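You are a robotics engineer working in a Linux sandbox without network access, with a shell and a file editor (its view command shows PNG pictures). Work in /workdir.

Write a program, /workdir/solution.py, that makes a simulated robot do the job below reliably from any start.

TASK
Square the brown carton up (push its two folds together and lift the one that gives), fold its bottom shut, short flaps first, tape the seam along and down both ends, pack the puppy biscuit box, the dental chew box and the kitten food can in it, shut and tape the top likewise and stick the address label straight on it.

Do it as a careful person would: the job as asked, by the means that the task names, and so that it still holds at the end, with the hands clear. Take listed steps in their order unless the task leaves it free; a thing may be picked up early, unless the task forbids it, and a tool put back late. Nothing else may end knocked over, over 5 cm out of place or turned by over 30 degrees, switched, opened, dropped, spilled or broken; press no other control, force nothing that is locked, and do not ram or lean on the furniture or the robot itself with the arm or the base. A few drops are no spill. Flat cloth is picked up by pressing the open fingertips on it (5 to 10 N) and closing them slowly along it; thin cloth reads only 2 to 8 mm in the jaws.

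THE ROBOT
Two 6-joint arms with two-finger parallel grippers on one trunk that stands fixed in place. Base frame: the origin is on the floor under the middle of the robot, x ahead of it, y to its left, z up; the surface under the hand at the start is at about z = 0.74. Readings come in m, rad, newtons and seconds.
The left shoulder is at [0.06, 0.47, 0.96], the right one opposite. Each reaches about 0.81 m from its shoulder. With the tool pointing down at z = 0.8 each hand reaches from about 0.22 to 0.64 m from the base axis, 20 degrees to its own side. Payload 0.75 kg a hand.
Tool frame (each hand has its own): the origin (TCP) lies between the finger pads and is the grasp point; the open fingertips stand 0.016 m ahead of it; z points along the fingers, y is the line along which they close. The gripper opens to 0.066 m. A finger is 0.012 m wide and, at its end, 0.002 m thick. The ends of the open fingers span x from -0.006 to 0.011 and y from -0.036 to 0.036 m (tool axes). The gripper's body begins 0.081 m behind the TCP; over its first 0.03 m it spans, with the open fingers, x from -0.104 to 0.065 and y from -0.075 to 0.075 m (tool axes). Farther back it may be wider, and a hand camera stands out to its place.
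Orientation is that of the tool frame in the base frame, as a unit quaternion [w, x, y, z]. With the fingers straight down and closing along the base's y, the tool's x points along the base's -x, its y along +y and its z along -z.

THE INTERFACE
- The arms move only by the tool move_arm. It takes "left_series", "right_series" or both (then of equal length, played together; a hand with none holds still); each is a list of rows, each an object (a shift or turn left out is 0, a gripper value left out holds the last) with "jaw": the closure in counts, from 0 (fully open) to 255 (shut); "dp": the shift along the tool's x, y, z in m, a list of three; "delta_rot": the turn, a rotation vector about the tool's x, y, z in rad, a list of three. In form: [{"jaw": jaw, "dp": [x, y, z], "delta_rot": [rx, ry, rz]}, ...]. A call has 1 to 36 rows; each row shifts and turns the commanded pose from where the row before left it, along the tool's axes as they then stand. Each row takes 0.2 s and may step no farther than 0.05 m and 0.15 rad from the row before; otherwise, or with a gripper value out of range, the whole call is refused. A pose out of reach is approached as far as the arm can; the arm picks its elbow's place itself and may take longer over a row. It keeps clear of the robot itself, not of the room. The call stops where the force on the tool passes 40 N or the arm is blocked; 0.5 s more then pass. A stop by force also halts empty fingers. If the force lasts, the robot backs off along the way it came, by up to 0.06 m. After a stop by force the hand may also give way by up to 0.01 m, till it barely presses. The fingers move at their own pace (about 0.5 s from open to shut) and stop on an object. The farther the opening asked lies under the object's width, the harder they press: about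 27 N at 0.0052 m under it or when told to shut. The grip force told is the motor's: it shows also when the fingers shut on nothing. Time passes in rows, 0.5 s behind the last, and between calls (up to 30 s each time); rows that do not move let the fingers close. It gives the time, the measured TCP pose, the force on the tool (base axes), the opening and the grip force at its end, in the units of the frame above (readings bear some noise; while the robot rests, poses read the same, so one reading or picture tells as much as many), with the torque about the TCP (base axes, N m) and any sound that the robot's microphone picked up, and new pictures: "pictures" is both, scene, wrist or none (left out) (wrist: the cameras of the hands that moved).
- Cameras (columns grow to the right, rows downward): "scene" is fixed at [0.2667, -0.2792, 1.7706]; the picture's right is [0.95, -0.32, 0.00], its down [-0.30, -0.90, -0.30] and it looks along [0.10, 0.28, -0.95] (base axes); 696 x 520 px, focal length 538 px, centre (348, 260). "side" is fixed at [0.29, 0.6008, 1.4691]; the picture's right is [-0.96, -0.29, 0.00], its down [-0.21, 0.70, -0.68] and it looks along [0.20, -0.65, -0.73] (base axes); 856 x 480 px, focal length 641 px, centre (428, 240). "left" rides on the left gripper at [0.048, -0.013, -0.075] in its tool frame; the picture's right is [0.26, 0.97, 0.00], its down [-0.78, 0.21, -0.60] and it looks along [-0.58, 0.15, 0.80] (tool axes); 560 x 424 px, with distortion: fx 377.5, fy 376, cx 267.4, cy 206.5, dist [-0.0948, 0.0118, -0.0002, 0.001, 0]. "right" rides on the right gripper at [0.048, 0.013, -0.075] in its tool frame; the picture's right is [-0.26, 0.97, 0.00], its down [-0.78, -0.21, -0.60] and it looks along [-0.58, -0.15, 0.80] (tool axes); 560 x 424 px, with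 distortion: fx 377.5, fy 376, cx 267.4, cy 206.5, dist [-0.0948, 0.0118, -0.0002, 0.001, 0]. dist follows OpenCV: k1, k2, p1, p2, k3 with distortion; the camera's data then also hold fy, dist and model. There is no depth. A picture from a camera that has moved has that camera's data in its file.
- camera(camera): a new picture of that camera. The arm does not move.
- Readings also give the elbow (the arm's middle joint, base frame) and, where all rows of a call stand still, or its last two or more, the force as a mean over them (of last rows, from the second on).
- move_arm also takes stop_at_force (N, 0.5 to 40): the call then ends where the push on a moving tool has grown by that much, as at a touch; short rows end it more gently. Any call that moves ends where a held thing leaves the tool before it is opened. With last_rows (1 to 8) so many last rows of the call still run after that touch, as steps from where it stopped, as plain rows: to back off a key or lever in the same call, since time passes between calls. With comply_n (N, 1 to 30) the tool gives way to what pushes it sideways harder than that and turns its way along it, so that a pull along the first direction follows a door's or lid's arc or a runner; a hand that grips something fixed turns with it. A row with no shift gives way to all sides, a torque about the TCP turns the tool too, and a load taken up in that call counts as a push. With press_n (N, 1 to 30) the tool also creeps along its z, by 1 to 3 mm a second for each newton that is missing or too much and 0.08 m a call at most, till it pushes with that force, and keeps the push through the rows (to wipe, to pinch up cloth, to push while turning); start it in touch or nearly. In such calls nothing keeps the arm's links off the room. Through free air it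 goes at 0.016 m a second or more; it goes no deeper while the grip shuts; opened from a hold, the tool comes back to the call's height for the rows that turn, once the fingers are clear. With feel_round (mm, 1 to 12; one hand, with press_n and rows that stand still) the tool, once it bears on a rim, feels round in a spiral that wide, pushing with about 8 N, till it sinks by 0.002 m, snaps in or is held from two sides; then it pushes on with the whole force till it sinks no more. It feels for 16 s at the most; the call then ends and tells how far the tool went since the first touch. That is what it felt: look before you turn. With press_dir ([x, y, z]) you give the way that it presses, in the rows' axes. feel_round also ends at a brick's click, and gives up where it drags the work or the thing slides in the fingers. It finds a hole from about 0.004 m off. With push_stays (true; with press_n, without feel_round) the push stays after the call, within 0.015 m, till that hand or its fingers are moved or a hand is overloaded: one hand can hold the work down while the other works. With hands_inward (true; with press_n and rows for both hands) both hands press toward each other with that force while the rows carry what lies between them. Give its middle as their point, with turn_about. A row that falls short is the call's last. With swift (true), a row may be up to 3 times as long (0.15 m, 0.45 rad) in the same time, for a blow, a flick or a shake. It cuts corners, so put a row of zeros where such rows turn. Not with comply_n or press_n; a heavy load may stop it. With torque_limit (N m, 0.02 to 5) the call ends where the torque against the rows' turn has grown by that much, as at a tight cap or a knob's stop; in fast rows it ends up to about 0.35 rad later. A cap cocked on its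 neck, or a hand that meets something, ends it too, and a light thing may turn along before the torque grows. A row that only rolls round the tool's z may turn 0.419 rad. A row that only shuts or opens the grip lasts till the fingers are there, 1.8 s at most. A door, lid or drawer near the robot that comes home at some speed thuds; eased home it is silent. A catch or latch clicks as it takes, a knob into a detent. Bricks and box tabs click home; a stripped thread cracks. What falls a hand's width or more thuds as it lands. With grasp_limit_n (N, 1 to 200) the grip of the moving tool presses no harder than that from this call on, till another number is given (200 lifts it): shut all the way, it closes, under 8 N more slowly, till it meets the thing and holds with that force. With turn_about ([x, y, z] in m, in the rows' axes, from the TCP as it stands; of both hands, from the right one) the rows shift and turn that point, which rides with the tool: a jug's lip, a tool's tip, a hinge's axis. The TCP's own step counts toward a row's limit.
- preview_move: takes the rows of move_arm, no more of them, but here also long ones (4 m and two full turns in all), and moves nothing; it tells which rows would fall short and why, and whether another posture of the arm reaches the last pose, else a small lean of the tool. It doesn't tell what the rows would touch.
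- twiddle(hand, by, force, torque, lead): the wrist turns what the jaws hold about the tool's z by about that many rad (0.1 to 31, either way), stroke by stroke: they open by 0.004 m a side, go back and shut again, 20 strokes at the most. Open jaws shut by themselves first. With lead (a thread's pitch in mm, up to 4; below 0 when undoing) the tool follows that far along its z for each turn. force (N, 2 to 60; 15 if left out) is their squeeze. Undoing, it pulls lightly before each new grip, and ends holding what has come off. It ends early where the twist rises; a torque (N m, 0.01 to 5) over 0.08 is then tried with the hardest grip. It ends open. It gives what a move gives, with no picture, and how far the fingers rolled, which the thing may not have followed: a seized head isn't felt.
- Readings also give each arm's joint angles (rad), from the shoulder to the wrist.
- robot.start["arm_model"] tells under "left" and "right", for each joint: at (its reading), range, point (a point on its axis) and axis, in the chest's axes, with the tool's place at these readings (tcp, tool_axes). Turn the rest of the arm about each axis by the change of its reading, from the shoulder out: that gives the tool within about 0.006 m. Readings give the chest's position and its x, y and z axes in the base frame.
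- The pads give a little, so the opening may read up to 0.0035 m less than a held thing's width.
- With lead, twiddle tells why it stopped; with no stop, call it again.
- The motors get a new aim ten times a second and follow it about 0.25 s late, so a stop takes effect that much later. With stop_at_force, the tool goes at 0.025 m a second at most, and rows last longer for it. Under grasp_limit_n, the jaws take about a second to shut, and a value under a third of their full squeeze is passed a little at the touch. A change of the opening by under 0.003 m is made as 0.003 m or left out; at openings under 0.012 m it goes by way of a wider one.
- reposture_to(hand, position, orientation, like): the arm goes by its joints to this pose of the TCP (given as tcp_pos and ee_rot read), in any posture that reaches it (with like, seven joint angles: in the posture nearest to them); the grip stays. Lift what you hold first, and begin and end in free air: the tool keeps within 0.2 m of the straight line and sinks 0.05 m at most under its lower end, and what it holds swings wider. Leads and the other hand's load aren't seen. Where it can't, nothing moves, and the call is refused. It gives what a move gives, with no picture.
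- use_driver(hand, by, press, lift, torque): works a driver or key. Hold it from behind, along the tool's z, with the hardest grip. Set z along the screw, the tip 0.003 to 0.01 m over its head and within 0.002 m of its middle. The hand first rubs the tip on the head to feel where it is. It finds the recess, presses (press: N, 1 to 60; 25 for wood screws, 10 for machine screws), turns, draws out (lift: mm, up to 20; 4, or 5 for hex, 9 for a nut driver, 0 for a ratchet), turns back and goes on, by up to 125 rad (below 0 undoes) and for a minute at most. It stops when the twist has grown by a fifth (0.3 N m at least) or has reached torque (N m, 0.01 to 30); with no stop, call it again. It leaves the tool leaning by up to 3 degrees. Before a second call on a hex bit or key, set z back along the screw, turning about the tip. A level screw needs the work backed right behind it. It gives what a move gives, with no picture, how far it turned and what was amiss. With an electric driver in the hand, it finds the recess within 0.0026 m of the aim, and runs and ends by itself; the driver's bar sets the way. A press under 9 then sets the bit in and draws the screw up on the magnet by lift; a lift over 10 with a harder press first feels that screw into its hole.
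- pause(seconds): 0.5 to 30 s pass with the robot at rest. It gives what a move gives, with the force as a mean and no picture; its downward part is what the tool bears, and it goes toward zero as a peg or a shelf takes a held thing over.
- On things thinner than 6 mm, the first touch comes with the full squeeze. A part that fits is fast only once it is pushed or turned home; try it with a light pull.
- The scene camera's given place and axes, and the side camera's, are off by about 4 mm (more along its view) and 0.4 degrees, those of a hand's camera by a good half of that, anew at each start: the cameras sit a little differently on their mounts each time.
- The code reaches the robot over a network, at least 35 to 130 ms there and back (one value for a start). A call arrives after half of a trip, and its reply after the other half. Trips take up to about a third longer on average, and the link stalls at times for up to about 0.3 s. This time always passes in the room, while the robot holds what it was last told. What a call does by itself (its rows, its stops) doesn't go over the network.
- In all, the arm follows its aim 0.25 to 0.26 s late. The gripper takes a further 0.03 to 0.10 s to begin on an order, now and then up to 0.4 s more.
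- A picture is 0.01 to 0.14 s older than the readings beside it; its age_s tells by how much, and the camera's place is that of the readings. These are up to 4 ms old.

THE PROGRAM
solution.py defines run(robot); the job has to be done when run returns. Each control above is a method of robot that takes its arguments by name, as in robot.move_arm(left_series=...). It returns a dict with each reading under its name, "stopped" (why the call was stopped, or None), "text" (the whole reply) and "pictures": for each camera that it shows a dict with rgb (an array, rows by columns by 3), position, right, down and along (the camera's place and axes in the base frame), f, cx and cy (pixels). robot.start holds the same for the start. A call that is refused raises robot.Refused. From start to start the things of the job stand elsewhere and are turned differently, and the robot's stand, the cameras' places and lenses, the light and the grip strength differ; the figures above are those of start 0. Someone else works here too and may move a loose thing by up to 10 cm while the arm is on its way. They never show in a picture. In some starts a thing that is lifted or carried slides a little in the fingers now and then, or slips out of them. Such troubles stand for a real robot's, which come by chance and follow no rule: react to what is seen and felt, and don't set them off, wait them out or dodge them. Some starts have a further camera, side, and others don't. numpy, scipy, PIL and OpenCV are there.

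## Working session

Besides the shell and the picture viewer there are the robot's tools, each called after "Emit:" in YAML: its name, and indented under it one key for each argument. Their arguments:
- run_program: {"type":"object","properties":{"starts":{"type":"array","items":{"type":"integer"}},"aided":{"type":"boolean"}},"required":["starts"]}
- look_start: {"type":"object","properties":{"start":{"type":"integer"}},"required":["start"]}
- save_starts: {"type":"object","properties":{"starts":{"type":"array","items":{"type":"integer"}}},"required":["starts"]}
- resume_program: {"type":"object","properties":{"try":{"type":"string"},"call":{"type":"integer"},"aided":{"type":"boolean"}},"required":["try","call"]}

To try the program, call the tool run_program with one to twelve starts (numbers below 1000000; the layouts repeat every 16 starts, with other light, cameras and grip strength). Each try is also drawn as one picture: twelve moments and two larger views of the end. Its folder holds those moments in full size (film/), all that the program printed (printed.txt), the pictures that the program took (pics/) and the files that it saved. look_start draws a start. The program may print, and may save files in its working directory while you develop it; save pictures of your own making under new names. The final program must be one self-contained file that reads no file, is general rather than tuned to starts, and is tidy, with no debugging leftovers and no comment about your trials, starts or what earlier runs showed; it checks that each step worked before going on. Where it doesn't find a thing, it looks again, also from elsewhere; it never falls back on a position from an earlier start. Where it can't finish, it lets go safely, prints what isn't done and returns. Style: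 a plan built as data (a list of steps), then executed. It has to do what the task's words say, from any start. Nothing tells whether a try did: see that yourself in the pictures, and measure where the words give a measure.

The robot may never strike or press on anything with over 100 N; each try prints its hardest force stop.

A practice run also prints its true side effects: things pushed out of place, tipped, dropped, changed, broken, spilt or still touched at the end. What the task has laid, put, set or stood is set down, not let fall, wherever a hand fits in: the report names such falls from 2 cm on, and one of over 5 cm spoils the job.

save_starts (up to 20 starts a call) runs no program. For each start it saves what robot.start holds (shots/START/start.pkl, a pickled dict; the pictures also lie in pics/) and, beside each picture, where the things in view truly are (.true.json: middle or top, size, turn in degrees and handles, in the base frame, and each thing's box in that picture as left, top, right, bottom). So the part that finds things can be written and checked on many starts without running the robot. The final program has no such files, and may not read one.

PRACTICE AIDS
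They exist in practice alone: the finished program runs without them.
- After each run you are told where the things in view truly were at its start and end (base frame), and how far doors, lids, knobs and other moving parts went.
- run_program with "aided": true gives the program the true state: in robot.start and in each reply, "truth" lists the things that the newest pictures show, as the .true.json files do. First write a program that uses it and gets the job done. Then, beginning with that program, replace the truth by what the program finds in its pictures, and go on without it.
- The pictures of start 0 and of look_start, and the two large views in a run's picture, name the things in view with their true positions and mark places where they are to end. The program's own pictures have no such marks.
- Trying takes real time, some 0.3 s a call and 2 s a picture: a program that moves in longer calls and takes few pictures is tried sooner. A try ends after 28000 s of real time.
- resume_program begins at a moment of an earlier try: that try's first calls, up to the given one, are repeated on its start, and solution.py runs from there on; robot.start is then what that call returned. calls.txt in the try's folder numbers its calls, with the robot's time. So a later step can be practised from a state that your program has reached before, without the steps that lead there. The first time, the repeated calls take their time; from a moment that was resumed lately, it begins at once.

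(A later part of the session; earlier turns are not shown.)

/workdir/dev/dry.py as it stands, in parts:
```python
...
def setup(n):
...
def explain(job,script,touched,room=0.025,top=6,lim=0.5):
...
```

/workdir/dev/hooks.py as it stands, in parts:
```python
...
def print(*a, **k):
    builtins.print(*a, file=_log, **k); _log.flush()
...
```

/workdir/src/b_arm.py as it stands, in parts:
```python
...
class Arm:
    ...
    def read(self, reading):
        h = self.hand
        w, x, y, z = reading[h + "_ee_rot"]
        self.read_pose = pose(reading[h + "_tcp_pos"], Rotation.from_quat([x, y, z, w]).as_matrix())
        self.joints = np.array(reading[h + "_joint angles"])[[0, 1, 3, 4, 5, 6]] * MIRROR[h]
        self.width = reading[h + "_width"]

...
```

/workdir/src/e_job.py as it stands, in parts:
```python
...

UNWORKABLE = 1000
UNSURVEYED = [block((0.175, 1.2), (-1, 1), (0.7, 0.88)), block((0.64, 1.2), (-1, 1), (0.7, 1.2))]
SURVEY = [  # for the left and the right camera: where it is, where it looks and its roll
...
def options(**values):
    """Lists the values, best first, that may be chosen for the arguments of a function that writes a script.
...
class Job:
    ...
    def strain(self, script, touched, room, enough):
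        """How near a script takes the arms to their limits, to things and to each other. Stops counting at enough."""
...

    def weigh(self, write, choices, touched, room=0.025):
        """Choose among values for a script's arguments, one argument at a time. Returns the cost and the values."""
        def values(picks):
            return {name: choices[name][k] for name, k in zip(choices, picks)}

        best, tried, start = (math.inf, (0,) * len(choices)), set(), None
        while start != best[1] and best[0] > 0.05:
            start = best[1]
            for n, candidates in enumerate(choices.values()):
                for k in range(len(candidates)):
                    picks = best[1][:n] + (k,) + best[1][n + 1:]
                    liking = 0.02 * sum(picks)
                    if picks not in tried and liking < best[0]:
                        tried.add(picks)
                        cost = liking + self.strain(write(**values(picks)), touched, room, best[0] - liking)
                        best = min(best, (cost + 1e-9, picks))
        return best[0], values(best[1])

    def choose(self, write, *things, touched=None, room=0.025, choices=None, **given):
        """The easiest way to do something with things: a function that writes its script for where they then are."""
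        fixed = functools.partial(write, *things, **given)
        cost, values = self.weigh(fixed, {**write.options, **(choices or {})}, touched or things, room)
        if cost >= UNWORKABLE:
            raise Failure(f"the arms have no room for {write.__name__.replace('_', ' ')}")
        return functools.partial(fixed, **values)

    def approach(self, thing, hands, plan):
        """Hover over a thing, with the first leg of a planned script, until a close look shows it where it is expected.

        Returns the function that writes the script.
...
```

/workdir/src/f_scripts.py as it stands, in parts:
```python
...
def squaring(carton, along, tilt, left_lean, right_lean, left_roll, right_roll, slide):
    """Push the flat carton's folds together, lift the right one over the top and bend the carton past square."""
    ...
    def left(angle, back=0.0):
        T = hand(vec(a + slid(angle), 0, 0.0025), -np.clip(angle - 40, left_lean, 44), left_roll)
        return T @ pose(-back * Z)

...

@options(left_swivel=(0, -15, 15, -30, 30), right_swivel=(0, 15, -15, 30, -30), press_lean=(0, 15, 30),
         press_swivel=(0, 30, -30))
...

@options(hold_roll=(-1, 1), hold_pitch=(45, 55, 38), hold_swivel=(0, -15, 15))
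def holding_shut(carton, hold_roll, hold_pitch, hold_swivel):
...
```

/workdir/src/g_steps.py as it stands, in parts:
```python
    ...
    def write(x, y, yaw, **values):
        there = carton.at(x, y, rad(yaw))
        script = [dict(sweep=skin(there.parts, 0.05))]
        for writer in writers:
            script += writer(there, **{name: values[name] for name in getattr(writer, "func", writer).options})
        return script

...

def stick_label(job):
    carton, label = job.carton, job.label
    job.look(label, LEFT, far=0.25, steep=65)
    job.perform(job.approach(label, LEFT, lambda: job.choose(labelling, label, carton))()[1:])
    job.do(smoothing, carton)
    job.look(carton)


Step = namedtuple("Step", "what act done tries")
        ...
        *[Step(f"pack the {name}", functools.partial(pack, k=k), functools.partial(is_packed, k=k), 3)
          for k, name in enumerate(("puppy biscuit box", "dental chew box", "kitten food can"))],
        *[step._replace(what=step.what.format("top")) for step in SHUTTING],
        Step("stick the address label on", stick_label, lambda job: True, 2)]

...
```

```bash
cd /workdir && cat > dev/g2.py <<'E'
import sys; sys.argv=sys.argv[:1]+['0']
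exec(open('/workdir/dev/dry.py').read().split("if __name__")[0])
Job.weigh=_w
for n in range(16):
    m,job=setup(n); c=job.carton
    v={k:x[0] for k,x in squaring.options.items()}
    f=functools.partial(squaring,c); print(n,job.gun.state,round(job.strain(f(**v),(c,),0.025,1e9),1),explain(job,f(**v),(c,),top=4))
    cost,v=job.weigh(f,squaring.options,(c,)); print('     ->',round(cost,2),{n:x for n,x in v.items() if x!=squaring.options[n][0]},explain(job,f(**v),(c,),top=4))
E
python3 dev/g2.py; grep -n "press\|def " exp/e5[0-4].py | head -40
```

```text
0 [ 0.378 -0.544  0.08 ] 3244.6 l-q1 -0.139@7(7-8); r-body-tape gu -0.007@3(3-4); r-tips-tape gu 0.004@3(3-3) /13
     -> 0.36 {'tilt': 15, 'left_lean': 15, 'right_lean': 22, 'slide': 0.09} l-table 0.008@8(8-8) /13
1 [ 0.38  -0.537  0.067] 3245.9 l-q1 -0.139@7(7-8); r-body-tape gu -0.007@3(3-4); l-tips-puppy b -0.007@3(3-4); l-body-puppy b 0.005@9(9-9) /13
     -> 0.47 {'along': 0.035, 'tilt': 15, 'left_lean': 15, 'right_lean': 22} l-table 0.008@8(8-8) /13
2 [ 0.333 -0.575  0.248] 2303.0 l-reach -0.202@7(7-7); l-q1 -0.047@7(7-8); r-body-tape gu 0.000@4(3-4); l-tips-dental  -0.001@3(3-4) /13
     -> 0.65 {'along': 0.035, 'tilt': 15, 'left_lean': 15, 'right_lean': 22} l-q1 0.103@7(7-7); l-table 0.008@8(8-8); l-tips-dental  0.004@3(3-3) /13
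3 [ 0.373 -0.55  -0.015] 5751.9 l-reach -0.315@7(7-7); l-q1 -0.046@8(7-8); r-tips-tape gu 0.004@3(3-3) /13
     -> 4.57 {'along': 0.035, 'tilt': 30, 'left_lean': 15, 'right_lean': 22} l-q1 0.026@7(7-8); l-q4 0.046@9(8-9); l-table 0.002@8(8-8); l-q5 0.060@9(9-9) /13
4 [ 0.396 -0.426  0.239] 5392.3 r-tips-tape gu -0.023@3(2-6); r-body-tape gu -0.007@3(3-4); l-tips-puppy b 0.002@3(3-3) /13
     -> 2162.39 {'along': 0.035, 'tilt': 15, 'left_lean': 15, 'right_lean': 22} r-tips-tape gu -0.018@3(2-6); r-body-tape gu 0.002@3(3-4); l-table 0.008@8(8-8) /13
5 [ 0.372 -0.547  0.117] 3244.9 l-q1 -0.139@7(7-8); r-body-tape gu -0.007@3(3-4); r-tips-tape gu -0.001@3(3-4) /13
     -> 0.34 {'along': 0.035, 'tilt': 15, 'right_lean': 22, 'right_roll': -1, 'slide': 0.09} l-table 0.008@8(8-8) /13
6 [ 0.321 -0.594  0.316] 2244.4 l-q1 -0.172@7(7-8); l-tips-puppy b -0.003@3(3-4); r-body-tape gu 0.003@3(3-3) /13
     -> 0.75 {'along': 0.035, 'tilt': 15, 'left_lean': 15, 'right_lean': 22} l-q1 0.088@7(7-7); l-table 0.008@8(8-8) /13
7 [ 0.421 -0.538  0.234] 1100.3 l-q1 -0.081@7(7-8) /13
     -> 0.3 {'along': 0.035, 'tilt': 15} l-table 0.008@8(8-8) /13
8 [ 0.449 -0.502  0.12 ] 4277.6 r-tips-tape gu -0.018@3(2-6); l-q1 -0.063@7(7-8); r-body-tape gu 0.001@3(3-4) /13
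     -> 2.47 {'along': 0.035, 'tilt': 15, 'right_lean': 22} l-q1 0.014@7(7-8); l-q4 0.069@9(9-9); r-tips-tape gu 0.000@3(3-3); l-table 0.008@8(8-8) /13
9 [ 0.354 -0.549  0.078] 1047.9 r-body-tape gu -0.007@3(3-4); l-q1 0.011@7(7-8); r-tips-tape gu -0.003@3(3-4) /13
     -> 0.57 {'tilt': 15, 'left_lean': 15, 'right_lean': 22, 'slide': 0.09} r-body-tape gu 0.006@3(3-3); l-table 0.008@8(8-8) /13
10 [ 0.336 -0.55   0.098] 6710.3 l-reach -0.271@7(7-7); l-q1 -0.044@8(7-8); r-body-tape gu -0.007@3(3-4); r-tips-tape gu -0.006@3(2-6) /13
     -> 0.5 {'along': 0.035, 'tilt': 15, 'left_lean': 15, 'right_lean': 22, 'slide': 0.09} r-body-tape gu 0.006@3(3-3); l-table 0.008@8(8-8) /13
11 [ 0.4   -0.553  0.199] 1.1 l-q1 0.043@7(7-7); r-body-tape gu 0.004@3(3-4) /13
     -> 0.61 {'along': 0.035, 'right_lean': 22} l-q1 0.062@7(7-7) /13
12 [ 0.344 -0.497  0.029] 4.9 r-body-furn -0.002@12(0-12); r-tips-tape gu -0.006@3(2-6); r-body-tape gu 0.009@3(3-3) /13
     -> 0.22 {'along': 0, 'right_lean': 22, 'right_roll': -1, 'slide': 0.09}  /13
13 [ 0.438 -0.537  0.111] 1028.1 l-q1 -0.022@7(7-8); r-body-tape gu 0.003@3(3-3) /13
     -> 0.5 {'along': 0.035, 'tilt': 15, 'left_lean': 15, 'right_lean': 22} l-table 0.008@8(8-8) /13
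14 [ 0.347 -0.533 -0.005] 6590.3 l-reach -0.229@7(7-7); r-tips-tape gu -0.018@3(2-6); l-q1 -0.072@7(7-8); r-body-tape gu -0.007@3(3-4) /13
     -> 2.9 {'along': -0.035, 'tilt': 15, 'right_lean': 22, 'slide': 0.09} l-q1 0.034@7(7-8); r-body-tape gu 0.001@3(3-4); r-tips-tape gu -0.001@3(3-4); l-body-puppy b 0.006@3(3-4) /13
15 [ 0.36  -0.505 -0.056] 5835.0 l-reach -0.305@7(7-7); l-q1 -0.071@8(7-8); r-tips-tape gu -0.003@3(2-6); r-body-tape gu 0.006@3(3-4) /13
     -> 0.38 {'along': 0.035, 'tilt': 15, 'left_lean': 15, 'right_lean': 22, 'slide': 0.09} l-table 0.008@8(8-8) /13
exp/e50.py:1:def main(b):
exp/e50.py:3:    def go(h,s,rows,tag,al=0):
exp/e51.py:1:def main(b):
exp/e51.py:3:    def go(h,s,rows,tag,al=0):
exp/e52.py:1:def main(b):
exp/e52.py:5:    def hold(z,y=0.0,x=-0.095): return K@tip([x,y,z],aim(X-Z,x=Z))
exp/e53.py:1:def main(b):
exp/e53.py:3:    def at(s,a,r=0.062,out=0.0,x=0.0):
exp/e53.py:7:    def push(a,F): return {h:-F*K[:3,:3]@(Z*math.sin(rad(a))+s*Y*math.cos(rad(a))) for h,s in zip(HANDS,(1,-1))}
exp/e53.py:14:    def hold(z,y=0.0,x=-0.09): return K@tip([x,y,z],aim(X-Z,x=Z))
exp/e54.py:1:def main(b):
exp/e54.py:6:    def go(tag,x,z,l,f,speed=0.004):
exp/e54.py:9:    go('touch',0.1365,0.14,-8,(0,0,0)); go('press',0.1365,0.14,-8,(-4,0,0)); b.cam('side')
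```

```bash
cd /workdir && grep -l "133" exp/*.py; for f in $(grep -l "133" exp/e*.py | tail -1); do cat $f; done; cat exp/ylib.py | head -50
```

```text
exp/e54.py
def main(b):
    K=kframe(b); print(K); t=-K[:3,0]; R=K[:3,:3]
    u=unit([0,0.326,-0.945]); G=pose([0.529,-0.401,1.048],np.column_stack([u,X,np.cross(u,X)]))
    H=inv(G)@b.right.pose; b.mem['H']=H; b.mem['K']=K; b.right.touch=apply(inv(H),ROLLER); b.right.load=(0.45,apply(inv(H),[0.12,0.02,0]))
    g=lambda x,z,l: gun_at(apply(K,[x,0,z]),rad(l),t)@H
    def go(tag,x,z,l,f,speed=0.004):
        b.go(tag,right=g(x,z,l),push={'right':R@vec(*f)},speed=speed,turn=0.04); print('       ',gunt(b),b.reading['right_moment'])
    b.go(right=g(0.175,0.14,-8),speed=0.012,turn=0.06); b.cam('side')
    go('touch',0.1365,0.14,-8,(0,0,0)); go('press',0.1365,0.14,-8,(-4,0,0)); b.cam('side')
    go('up',0.1365,0.186,-8,(-4,0,0)); b.cam('side')
    go('corner',0.133,0.198,-4,(-3,0,-3)); go('top',0.122,0.2015,0,(0,0,-8))
    go('along',0.06,0.2015,0,(0,0,-10)); b.cam('side')
    go('along',-0.04,0.2015,0,(0,0,-10)); b.cam('side','scene')

np.set_printoptions(suppress=True, precision=3, linewidth=200)
import pickle, builtins
_log=open('log.txt','w')
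def print(*a,**k):
    builtins.print(*a,file=_log,**k); _log.flush()
STATE=[]
class Link:
    def __init__(s,robot): s._r=robot; s.start=robot.start; s.n=N0; s.Refused=robot.Refused; s.last=robot.start
    def __getattr__(s,name):
        f=getattr(s._r,name)
        def call(**k):
            r=f(**k); s.n+=1
            if 'truth' in r and name!='camera': s.last=r
            for l in r['text'].split('\n'):
                if name!='camera' and ':' in l and not any(w in l.split(':')[0] for w in ('time','tcp_pos','ee_rot','wrist_force','moment','width','finger_force','joint angles','elbow','chest','allow a turn','stops so far','mean force','truth')): print('   TXT',s.n,l[:170])
            return r
        return call
class Bot(Robot):
    def __init__(s,robot):
        Robot.__init__(s,Link(robot))
        if STATE0:
            for h in HANDS: s.arm[h].__dict__.update(STATE0[h]); s.arm[h].read(robot.start)
            s.mem=STATE0.get('mem',{})
        else: s.mem={}
    def dump(s):
        STATE.append((s.link.n,{**{h:dict(s.arm[h].__dict__) for h in HANDS},'mem':s.mem})); STATE[-1]=pickle.loads(pickle.dumps(STATE[-1])); pickle.dump(STATE,open('state.pkl','wb'))
    def play(s,*a):
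        r=Robot.play(s,*a); s.dump(); return r
    def anchor(s,*a):
        Robot.anchor(s,*a); s.dump()
    def go(s,tag=None,soft=False,**k):
        r=s.move(**k)
        if r and not soft: s.tell('STOP '+str(r)); raise Failure(r)
        if tag is not None: s.tell(tag,[h for h in HANDS if h in k or np.any(s.arm[h].push) or h in k.get('jaws',{})])
        return r
    def tell(s,tag,hs=HANDS):
        print(f"[{s.link.n}] {tag} t={s.reading['time']}", s.carton())
        for h in hs:
            a=s.arm[h]; M=a.pose; T=a.goal
            print(f"      {h[0]} tip{a.tip} e{np.round(1000*(M[:3,3]-T[:3,3]))} r{np.round(deg(rotvec(M[:3,:3]@T[:3,:3].T)),1)} F{a.force} w{a.width}")
    def truth(s): return {t['name']:t for t in s.link.last.get('truth',[])}
    def carton(s):
        T=s.truth(); o=''
        if 'brown carton' in T: c=T['brown carton']; o=f"C{c['centre']} yaw{c['yaw']} tilt{c['tilt']} "
        for n,t in sorted(T.items()):
            if n.startswith('brown carton') and 'now' in t and ('wall' in n or abs(t['now'])>1.5): o+=''.join(w[0] for w in n.split()[2:])+f"={t['now']:.1f} "
        return o
    def cam(s,*cs):
        for c in cs: r=s.link.camera(camera=c)
```

```bash
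cd /workdir && grep -n -i "interp" exp/e3[0-9].py exp/e4[0-9].py | cut -c1-150 | head -20; ls exp | tr '\n' ' '
```

```text
exp/e44.py:5:        t=rad(np.interp(a,[0,90,130],[50,36,28])); R=aim(-Z*math.cos(t)-s*n*math.sin(t),x=-s*n)
exp/e44.py:12:        b.go(f'a{a}',right=at('right',a),left=at('left',a),speed=0.006,push=push(a,np.interp(a,[0,8,30],[0,2.5,6])))
exp/e45.py:5:        t=rad(np.interp(a,[0,90,130],[50,36,28])); R=aim(-Z*math.cos(t)-s*n*math.sin(t),x=-s*n)
exp/e46.py:5:        t=rad(np.interp(a,[0,90,130],[60,45,28])); R=aim(-Z*math.cos(t)-s*n*math.sin(t),x=-s*n)
exp/e46.py:11:        b.go(f'a{a}',right=at('right',a),left=at('left',a),speed=0.006,push=push(a,np.interp(a,[0,8,30],[0,3,7])))
ba.py ba0.py camerr.py e1.py e10.py e11.py e12.py e13.py e14.py e15.py e16.py e17.py e18.py e19.py e2.py e20.py e21.py e22.py e23.py e24.py e25.py e26.py e27.py e28.py e29.py e3.py e30.py e31.py e32.py e33.py e34.py e35.py e36.py e37.py e38.py e39.py e4.py e40.py e41.py e42.py e43.py e44.py e45.py e46.py e47.py e48.py e49.py e5.py e50.py e51.py e52.py e53.py e54.py e55.py e56.py e57.py e58.py e59.py e6.py e60.py e61.py e62.py e63.py e64.py e7.py e8.py e9.py fitf.py fitg.py fith.py fitk.py grip.py off.py plot.py sfm.py xlib.py ylib.py 
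```

```bash
cd /workdir && for f in 36 37 38 39 40; do echo "=== $f"; cut -c1-230 exp/e$f.py; done
```

```text
=== 36
def main(b):
    b.tell('start')
    c=vec(0.471,-0.197,0.826)
    RL=aim([0.25,-1,-0.75],x=[0,0,-1])
    def Rr(a,p):  # a: turn about y, p: pitch about tip line
        R=aim([0,math.cos(p),-math.sin(p)],x=-Z); return rot(Y*a)@R
    def both(c,a,d=0):
        return tip(c+Y*(0.12+d),RL), tip(c-Y*(0.12+d),Rr(a,rad(30)))
    l,r=both(c,0,0.03)
    b.go(left=up(b.left.goal,0,0.02,0.1),right=up(b.right.goal,0,-0.02,0.08))
    print(b.left.q,b.right.q,postures('right',r),postures('left',l))
    jgo(b,'pre',left=up(l,0,0,0.1),right=up(r,0,-0.03,0.12),jaws={'left':0,'right':OPEN})
    b.go('near',left=l,right=r); b.cam('side')
    l,r=both(c,0); b.go('touch',left=l,right=r,speed=0.006)
    b.go('squeeze',push={'left':-6*Y,'right':6*Y})
    P=[both(c+vec(-0.03*s,0.03*s,0.09*min(1,s*2.5+0.1)),rad(90)*max(0,s-0.1)/0.9) for s in np.linspace(0.1,1,10)]
    b.go('45',left=[p[0] for p in P[:5]],right=[p[1] for p in P[:5]],speed=0.01,turn=0.06); b.cam('side')
    b.go('90',left=[p[0] for p in P[5:]],right=[p[1] for p in P[5:]],speed=0.01,turn=0.06); b.cam('side')
    c=c+vec(-0.03,0.03,0); c[2]=0.876
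    l,r=both(c,rad(90)); b.go('down',left=l,right=r,speed=0.006)
    b.go('relax',push={'left':0*Y,'right':0*Y},soft=True)
    l,r=both(c,rad(90),0.03); print(b.go('off',left=l,right=r,speed=0.008,soft=True)); print(b.go('off',left=l,right=r,speed=0.008,soft=True)); b.cam('side','scene')
=== 37
def main(b):
    L,R=b.left.goal,b.right.goal
    def show():
        T=b.truth(); print('     ',{n[13:]:T[n]['centre'] for n in T if 'wall' in n},b.left.joints,b.right.joints)
    L,R=up(L,0,0.004,0),up(R,0,-0.005,0)
    for f,sp in ((2,0.001),(4,0.001),(4,0.008)):
        b.go(left=L,right=R,push={'left':-f*Y,'right':f*Y},speed=0.003)
        b.go(f'up {f}',left=up(L,0,0,0.016),right=up(R,0,0,0.016),speed=sp); show()
        b.go('down',left=L,right=R,speed=sp); show()
    b.go('off',left=up(L,0,0.02,0),right=up(R,0,-0.02,0),push={'left':0*Y,'right':0*Y},soft=True)
    L,R=up(L,0,0.02,0),up(R,0,-0.02,0)
    b.go('free up',left=up(L,0,0,0.016),right=up(R,0,0,0.016),speed=0.003)
    b.go('free down',left=L,right=R,speed=0.003)
=== 38
def main(b):
    cal0(b)
    for h in HANDS: b.anchor(h)
    L=tip([0.45,-0.09,0.753],aim([0,-0.7,-1],x=[0,1,0]))
    jgo(b,None,left=up(L,0,0,0.06),jaws={'right':0}); b.go(left=L,speed=0.01); b.go(push={'left':[0,0,-15]})
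    def test(tag,R,w,dz=0,ax=Y):
        o=tag
        for s in (1,-1):
            T=tip([0.45,-0.27,0.754+dz],R); jgo(b,None,right=up(T,0,0,0.02),jaws={'right':w})
            b.go(right=T,speed=0.01); b.go(push={'right':[0,0,-5]}); p=b.right.tip
            b.go(right=shifted(T,s*0.015*ax),speed=0.003)
            o+=f' | s{s} moved {1000*(b.right.tip-p)@ax:.1f} F{b.right.force}'
            b.go(right=up(T,0,0,0.02),push={'right':[0,0,0]})
        print(o)
    for a in (-32,-22,0,22,32):
        test(f'tilt y {a}',aim([0,math.tan(rad(a)),-1],y=X),0,abs(a)*(0.00006 if a<0 else 0.00015))
    for a in (32,): test(f'tilt x {a}',aim([0,math.tan(rad(a)),-1],x=-X),0,0,Y)
=== 39
def main(b):
    def walls():
        T=b.truth(); return [vec(*T['brown carton %s wall'%s]['centre']) for s in ('left','right')]
    def test(tag,pl,pr,wl,wr,dz,xs=(-Z,-Z)):
        b.go(left=up(b.left.goal,0,0.02,0),right=up(b.right.goal,0,-0.02,0),push={'left':0*Y,'right':0*Y},soft=True)
        cl,cr=walls(); n=unit(cl-cr)
        RL=aim(-n-Z*math.tan(rad(pl)),x=xs[0]); RR=aim(n-Z*math.tan(rad(pr)),x=xs[1])
        l,r=tip(cl+n*0.003+Z*dz,RL),tip(cr-n*0.003+Z*dz,RR)
        jgo(b,left=shifted(l,0.02*n),right=shifted(r,-0.02*n),jaws={'left':wl,'right':wr},soft=True)
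        b.go(left=l,right=r,speed=0.004); b.go(push={'left':-4*n,'right':4*n})
        b.go(left=up(l,0,0,0.016),right=up(r,0,0,0.016),speed=0.003); a=walls()
        print(tag,'rise',round(a[0][2]-cl[2],3),round(a[1][2]-cr[2],3),b.left.force,b.right.force,b.carton())
        b.go(left=l,right=r,speed=0.003,soft=True)
    test('square open right',9,0,0,OPEN,0.02)
    test('tilt 30 shut',30,30,0,0,0.02)
    test('tilt 30 left only',30,0,0,0,0.02)
    test('tilt 15 shut',15,15,0,0,0.02)
    test('tilt 30 shut centre',30,30,0,0,0.0)
    test('tilt 30 shut, fingers one above the other',30,30,0,0,0.02,(X,-X))
=== 40
def main(b):
    def walls():
        T=b.truth(); return [vec(*T['brown carton %s wall'%s]['centre']) for s in ('left','right')]
    cl,cr=walls(); n0=unit(cl-cr); c0=(cl+cr)/2+Z*0.015
    def both(c,a,yaw,d=0):
        n=rz(yaw)@n0
        RL=aim(-n-Z*0.18,x=-Z); RR=rot(n*a)@aim(n,x=-Z)
        return tip(c+n*(0.124+d),RL), tip(c-n*(0.124+d),RR)
    b.go(left=up(b.left.goal,0,0.02,0),right=up(b.right.goal,0,-0.02,0),push={'left':0*Y,'right':0*Y},soft=True)
    l,r=both(c0,0,0,0.02); b.go(left=l,right=r,jaws={'right':0.05})
    l,r=both(c0,0,0); b.go('touch',left=l,right=r,speed=0.005)
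    b.go('squeeze',push={'left':-4*Y,'right':4*Y})
    P=[both(c0+vec(-0.03*s,0.04*s,0.085*min(1,s*2.5+0.1)),rad(90)*max(0,s-0.1)/0.9,0) for s in np.linspace(0.1,1,10)]
    b.go('45',left=[p[0] for p in P[:5]],right=[p[1] for p in P[:5]],speed=0.01,turn=0.06); b.cam('side')
    b.go('90',left=[p[0] for p in P[5:]],right=[p[1] for p in P[5:]],speed=0.01,turn=0.06); b.cam('side')
    c=c0+vec(-0.03,0.04,0); c[2]=0.877
    l,r=both(c,rad(90),0); b.go('down',left=l,right=r,speed=0.006)
    b.go('relax',push={'left':0*Y,'right':0*Y},soft=True)
    l,r=both(c,rad(90),0,0.03); print(b.go('off',left=l,right=r,speed=0.008,soft=True)); print(b.go('off',left=l,right=r,speed=0.008,soft=True)); b.cam('side')
    print({n[13:]:t['centre'] for n,t in b.truth().items() if 'carton' in n and 'centre' in t})
```

```bash
cd /workdir && for f in 32 33 34 35; do echo "=== $f"; cut -c1-230 exp/e$f.py; done
```

```text
=== 32
def main(b):
    cal0(b)
    for h in HANDS: b.anchor(h)
    G=pose([0.382,-0.541,0.769],rz(rad(5))); u,v,w=G[:3,:3].T
    t=rad(15); H=pose([0.056,0,-0.009],aim(vec(math.sin(t),0,-math.cos(t)),x=-X)); b.mem['H']=H
    T=G@H
    jgo(b,None,right=up(T,0,0,0.09),left=pose([0.35,0.1,1.0],aim([0,-0.6,-1],x=[0,-1,0])),jaws={'right':0.04})
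    b.go('down',right=T,speed=0.012)
    b.go(jaws={'right':0},right=[T]*6); b.tell('shut',('right',)); print(b.reading['right_finger_force'])
    b.cam('right','side'); print(names(b))
    b.right.load=(0.2,apply(inv(H),[0.12,0.02,0]))
    b.go('lift',right=up(T,0,0,0.01),speed=0.005)
    b.right.load=(0.45,apply(inv(H),[0.12,0.02,0]))
    b.go('lift',right=up(T,0,0,0.04),speed=0.005); b.wait(1); b.cam('right','side'); print(names(b), b.reading['right_moment'])
    b.go('lift',right=up(T,0,0.02,0.16),speed=0.01); b.wait(1); b.cam('right','side'); print(names(b), b.reading['right_moment'])
    b.go('turn',right=gun_at([0.5,-0.3,0.82],0,-X)@H,speed=0.012,turn=0.06); b.wait(1); b.cam('right','side','scene','left'); print(names(b)); b.tell('hang')
=== 33
def main(b):
    u=unit([0,0.322,-0.946]); G=pose([0.532,-0.319,1.04],np.column_stack([u,X,np.cross(u,X)]))
    H=inv(G)@b.right.pose; b.mem['H']=H; b.right.load=(0.45,apply(inv(H),[0.12,0.02,0])); print(H)
    L=tip([0.45,-0.06,0.751],aim([0,-0.55,-1],x=[0,1,0]))
    jgo(b,None,left=up(L,0,0,0.06)); b.go('pin',left=L,speed=0.01); b.go('pin',push={'left':[0,0,-8]})
    g=lambda x,z,l: gun_at([x,-0.30,z],rad(l),-X)@H
    b.go('over',right=g(0.49,0.80,10),speed=0.012,turn=0.06); b.cam('left'); print(names(b))
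    z=0.755+0.0125
    b.go('touch',right=g(0.49,z,10),speed=0.004); b.go('press',push={'right':[0,0,-6]}); b.cam('left'); print(names(b))
    for x in (0.46,0.43,0.40):
        b.go('drag',right=g(x,z,10),speed=0.005); print(b.reading['right_moment'])
    b.cam('left','scene'); print(names(b))
    for l in (-10,-25,-35):
        b.go(f'lean {l}',right=g(0.40,z,l),speed=0.01,turn=0.05); print(b.reading['right_moment'])
    b.cam('left'); print(names(b))
    b.go('lift',right=g(0.39,z+0.02,-35),push={'right':[0,0,0]},speed=0.004); b.cam('left')
    b.go('lift',right=g(0.37,z+0.05,-35),speed=0.004); b.cam('left');print(names(b))
=== 34
def main(b):
    H=b.mem['H']
    g=lambda x,z,l: gun_at([x,-0.30,z],rad(l),-X)@H
    z=0.751+0.0125
    b.go('press',right=g(0.49,z,10),push={'right':[0,0,-14]}); b.wait(1.0)
    for x in (0.46,0.43,0.40):
        b.go('drag',right=g(x,z,10),speed=0.005); print(b.reading['right_moment'])
    b.cam('left','scene'); print(names(b))
    b.go('lift',right=g(0.39,z+0.02,10),push={'right':[0,0,0]},speed=0.004); b.cam('left')
    b.go('lift',right=g(0.35,z+0.04,10),speed=0.004); b.cam('left');print(names(b))
=== 35
def main(b):
    H=b.mem['H']
    L=b.left.goal
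    b.go(left=[up(L,0,0,0.02),up(L,0,0.045,0.02),up(L,0,0.045,0)],push={'left':[0,0,0]},speed=0.015); b.go(push={'left':[0,0,-8]})
    def stroke(p0,p1,t,l,tag):
        g=lambda p,dz: gun_at(vec(*p)+vec(0,0,0.0125+dz),rad(l),t)@H
        b.go(right=g(p0,0.04),speed=0.025); b.go(right=g(p0,0),speed=0.008); b.go(tag+' press',push={'right':[0,0,-13]})
        b.go(tag,right=g(p1,0),speed=0.006)
        b.go(tag+' lift',right=g(p1,0.04),push={'right':[0,0,0]},speed=0.008); b.cam('scene')
    stroke((0.49,-0.115,0.749),(0.36,-0.115,0.749),-X,20,'A')
    stroke((0.38,-0.115,0.749),(0.49,-0.115,0.749),-X,20,'C')
    stroke((0.57,-0.39,0.751),(0.57,-0.22,0.751),Y,20,'B')
    b.go(right=up(b.right.goal,-0.1,-0.15,0.05)); b.cam('scene','side')
```

```bash
cd /workdir && grep -l "0.17\b\|WIDE" exp/e*.py | tr '\n' ' '; for f in 24 25 26; do echo "=== $f"; cut -c1-200 exp/e$f.py; done
```

```text
exp/e11.py exp/e12.py exp/e15.py exp/e27.py exp/e28.py exp/e29.py exp/e3.py exp/e30.py exp/e4.py exp/e43.py exp/e52.py exp/e56.py === 24
import re
def main(b):
    rng=np.random.default_rng(0); out=[]
    for h in HANDS:
        a=b.arm[h]; k=0; sg=1 if h=='left' else -1
        while k<70:
            z=vec(rng.uniform(-0.1,1.5),sg*rng.uniform(-1.2,0.3),-1); R=aim(z,y=Y)@rz(rng.uniform(0,6.28))
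            y=sg*rng.uniform(-0.12,0.56); down=rng.random()<0.5
            if down: p1=vec(rng.uniform(0.15,0.28),y,1.02); p2=p1-0.27*Z
            else: p1=vec(0.45,y,rng.uniform(0.75,0.8)); p2=p1-0.25*X
            T1,T2=tip(p1,R),tip(p2,R)
            qs=[best_q(h,between(T1,T2,s)) for s in (0,0.5,1)]
            if any(q is None or slack(q)<0.15 or q[4]<0.2 for q in qs) or np.abs(qs[0]-qs[2]).max()>1.5: continue
            P=[a.read_pose]+[forward(h,a.joints+(qs[0]-a.joints)*s)[0] for s in (0.25,0.5,0.75,1)]+[T2]
            rows=[{'dp':(inv(A)@B)[:3,3].tolist(),'delta_rot':rotvec((inv(A)@B)[:3,:3]).tolist()} for A,B in zip(P,P[1:])]
            t=b.link._r.preview_move(**{h+'_series':rows})['text']; k+=1
            out.append((h,T1,T2,t))
    pickle.dump(out,open('views.pkl','wb'))
    for o in out[:6]: print(o[3][:400])
=== 25
def main(b):
    cal0(b)
    for h in HANDS: b.anchor(h)
    RL=aim([0,-0.5,-1],x=-Y); RR=aim([0,0.5,-1],x=-Y); x=0.44
    jgo(b,None,left=tip([x,0.02,0.80],RL),right=tip([x,-0.415,0.80],RR),jaws={'left':0,'right':0})
    print(b.left.q,b.right.q)
    b.go('low',left=tip([x,0.018,0.743],RL),right=tip([x,-0.415,0.749],RR),speed=0.01)
    b.go('in',left=tip([x,0.0095,0.7415],RL),right=tip([x,-0.4055,0.749],RR),push={'left':[0,0,-3]},speed=0.003)
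    for F in (8,16,24):
        b.go(f'F{F}',push={'left':[0,-F,-3],'right':[0,F,0]})
        b.go(f'up',right=tip([x,-0.4055,0.757],RR),push={'left':[0,-F,-3],'right':[0,F,0]},speed=0.002)
        b.wait(2)
        if F==16: b.cam('left','right')
        if b.truth()['brown carton left wall']['now']>3.5: break
        b.go(right=tip([x,-0.4055,0.749],RR),speed=0.003)
    for t in (10,20,30):
        b.go(f'arc {t}',right=tip([x,-0.233-0.1725*math.cos(rad(t)),0.743+0.1725*math.sin(rad(t))],RR),push={'left':[0,-8,-3],'right':[0,8,0]},speed=0.005)
    b.cam('side')
=== 26
def main(b):
    x=0.44
    def st(t,shift,tilt):
        return tip([x,0.0095-shift,0.7415+0.001*(tilt-0.5)],aim([0,-tilt,-1],x=-Y)),tip([x,-0.233-shift-0.1725*math.cos(rad(t))-0.004*math.sin(rad(t)),0.743+0.1725*math.sin(rad(t))],aim([0,tilt,-1],x=
    def go(tag,ts,F=4):
        S=[st(t,np.interp(t,[30,70],[0,0.07]),np.interp(t,[50,80],[0.5,1.0])) for t in ts]
        b.go(tag,left=[s[0] for s in S],right=[s[1] for s in S],push={'left':[0,-F,-1],'right':[0,F,0]},speed=0.008)
    go('60',range(35,61,5)); go('80',range(65,81,5),2); go('90',(85,90),1.5); b.cam('side'); go('100',(95,100),1.5); b.wait(2)
    b.cam('side')
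    go('back 80',range(95,79,-5),0); b.wait(2)
    go('back 60',range(75,59,-5),0); b.wait(2)
```

```bash
cd /workdir && python3 - <<'E'
s=open('src/e_job.py').read()
a=s.index('    def weigh('); b=s.index('    def choose(')
s=s[:a]+'''    def weigh(self, write, choices, touched, room=0.025):
        """Choose among values for a script's arguments: one at a time and, if that is not enough, several at random.

        Returns the cost and the values.
        """
        counts, costs, random = [len(some) for some in choices.values()], {}, np.random.default_rng(0)

        def values(picks):
            return {name: choices[name][k] for name, k in zip(choices, picks)}

        def better(best, picks):
            liking, bar = LIKING * sum(picks), costs.get(best, math.inf)
            if picks not in costs and liking < bar:
                costs[picks] = liking + self.strain(write(**values(picks)), touched, room, bar - liking)
            return picks if costs.get(picks, math.inf) < bar - 1e-9 else best

        best, start, leaps = better(None, (0,) * len(counts)), None, 0
        while start != best:
            start = best
            for n, count in enumerate(counts):
                for k in range(count):
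                    best = better(best, best[:n] + (k,) + best[n + 1:])
            while start == best and leaps < min(60 * costs[best] - 30, 300):
                leaps += 1
                changed = random.random(len(counts)) < 3 / (len(counts) + 2)
                best = better(best, tuple(np.where(changed, random.integers(counts), best).tolist()))
        return costs[best], values(best)

'''+s[b:]
s=s.replace("UNWORKABLE = 1000\n","UNWORKABLE, LIKING = 1000, 0.03\n")
open('src/e_job.py','w').write(s)

s=open('src/f_scripts.py').read()
s=s.replace("hold_roll=(-1, 1)","hold_roll=(1, -1)")
s=s.replace("press_lean=(0, 15, 30)","press_lean=(30, 15, 0)")
s=s.replace("-np.clip(angle - 40, left_lean, 44), left_roll)","-np.interp(angle, (45, 78), (left_lean, 44)), left_roll)")
open('src/f_scripts.py','w').write(s)

s=open('src/g_steps.py').read()
s=s.replace('''def stick_label(job):''','''def count_goods(job):
    """From here on what is in the carton moves with it."""
    job.things = [thing for thing in job.things if thing not in job.goods]


def stick_label(job):''')
s=s.replace('''"kitten food can"))],
''','''"kitten food can"))],
        Step("check the contents", count_goods, lambda job: True, 1),
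''')
open('src/g_steps.py','w').write(s)
E
cat exp/e58.py | cut -c1-200 | head -30; (timeout 570 python3 dev/dry.py 0 1 2 3 4 5 6 7 > /tmp/d1.txt 2>&1 & timeout 570 python3 dev/dry.py 8 9 10 11 12 13 14 15 > /tmp/d2.txt 2>&1; wait); cat /tmp/d1.txt /tmp/d2.txt | cut -c1-330
```

```text
def main(b):
    K=b.mem['K']; H,d=gunpose(b); print(H,d); b.mem['H']=H; t=Taper(b,K,H)
    jgo(b,right=t.g(0.18,0.135,-6),speed=0.012,turn=0.06)
    t.go(0.145,0.135,-6); t.go(0.1365,0.135,-6,5,0); t.go(0.1365,0.135,-6,5,0)
    for z in (0.145,0.155,0.165,0.175,0.183): t.go(0.1365,z,-6,5,0)
    b.cam('side')
    for a in (25,50,70):
        c,s=math.cos(rad(a)),math.sin(rad(a)); t.go(0.124+0.0125*c,0.189+0.0125*s,-6+a*0.25,5,a)
    for i,x in enumerate((0.12,0.11,0.10,0.08,0.06,0.04,0.02,0.0,-0.02)):
        t.go(x,0.2015,min(22,15+4*i),8)
    b.cam('side','scene'); b.mem['off']=t.off
== 0 gun [ 0.378 -0.544  0.08 ]
  end t 728 calls 181 cpu 17
== 1 gun [ 0.38  -0.537  0.067]
  end t 729 calls 181 cpu 15
== 2 gun [ 0.333 -0.575  0.248]
  end t 695 calls 172 cpu 14
== 3 gun [ 0.373 -0.55  -0.015]
  end t 743 calls 185 cpu 16
== 4 gun [ 0.396 -0.426  0.239]
  FAIL square the carton up the arms have no room for squaring squaring=2162.5[along:0.035 tilt:15 left_lean:15 right_lea:22]
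        r-tips-tape gu -0.018@3(2-6); r-body-tape gu 0.002@3(3-4); l-table 0.008@8(8-8) /13
       
  end t 2 calls 2 cpu 1
== 5 gun [ 0.372 -0.547  0.117]
  end t 741 calls 182 cpu 16
== 6 gun [ 0.321 -0.594  0.316]
  shut and tape the bott t=254 shifting=4.5[]
        sweep-puppy b -0.002@5(5-6) /12
       
  end t 697 calls 172 cpu 14
== 7 gun [ 0.421 -0.538  0.234]
  end t 731 calls 181 cpu 16
== 8 gun [ 0.449 -0.502  0.12 ]
  end t 760 calls 187 cpu 19
== 9 gun [ 0.354 -0.549  0.078]
  FAIL shut and tape the bottom the right arm cannot reach [ 0.14  -0.319  1.628] write=0.1 shifting=0.0 write=0.1 folding_long_f=0.1 holding_shut=0.0 taking_the_gun=0.0 taping=0.0 taping=0.0 laying_the_gun=0.0
  end t 228 calls 47 cpu 4
== 10 gun [ 0.336 -0.55   0.098]
  end t 703 calls 171 cpu 14
== 11 gun [ 0.4   -0.553  0.199]
  end t 696 calls 173 cpu 15
== 12 gun [ 0.344 -0.497  0.029]
  FAIL shut and tape the bottom the arms have no room for laying the gun down write=0.1 shifting=0.0 write=0.0 folding_long_f=0.0 holding_shut=0.0 taking_the_gun=1.1 taping=0.0 taping=0.0 laying_the_gun=1002.3[]
        r-q4 -0.001@1(1-1); r-q5 0.091@0(0-0); r-jump 0.000@1(1-1); r-q3 0.107@3(2-3) /6
       
  end t 237 calls 47 cpu 4
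== 13 gun [ 0.438 -0.537  0.111]
  end t 718 calls 180 cpu 16
== 14 gun [ 0.347 -0.533 -0.005]
  end t 730 calls 180 cpu 19
== 15 gun [ 0.36  -0.505 -0.056]
  FAIL shut and tape the bottom the arms have no room for taking the gun write=0.1 shifting=0.0 write=0.1 folding_long_f=0.1 holding_shut=0.0 taking_the_gun=1038.3[away:0]
        r-q4 -0.029@6(0-6); r-q3 0.010@2(1-5); r-jump 0.000@6(6-6); r-q5 0.109@6(6-6) /7
       
  end t 145 calls 32 cpu 4
```

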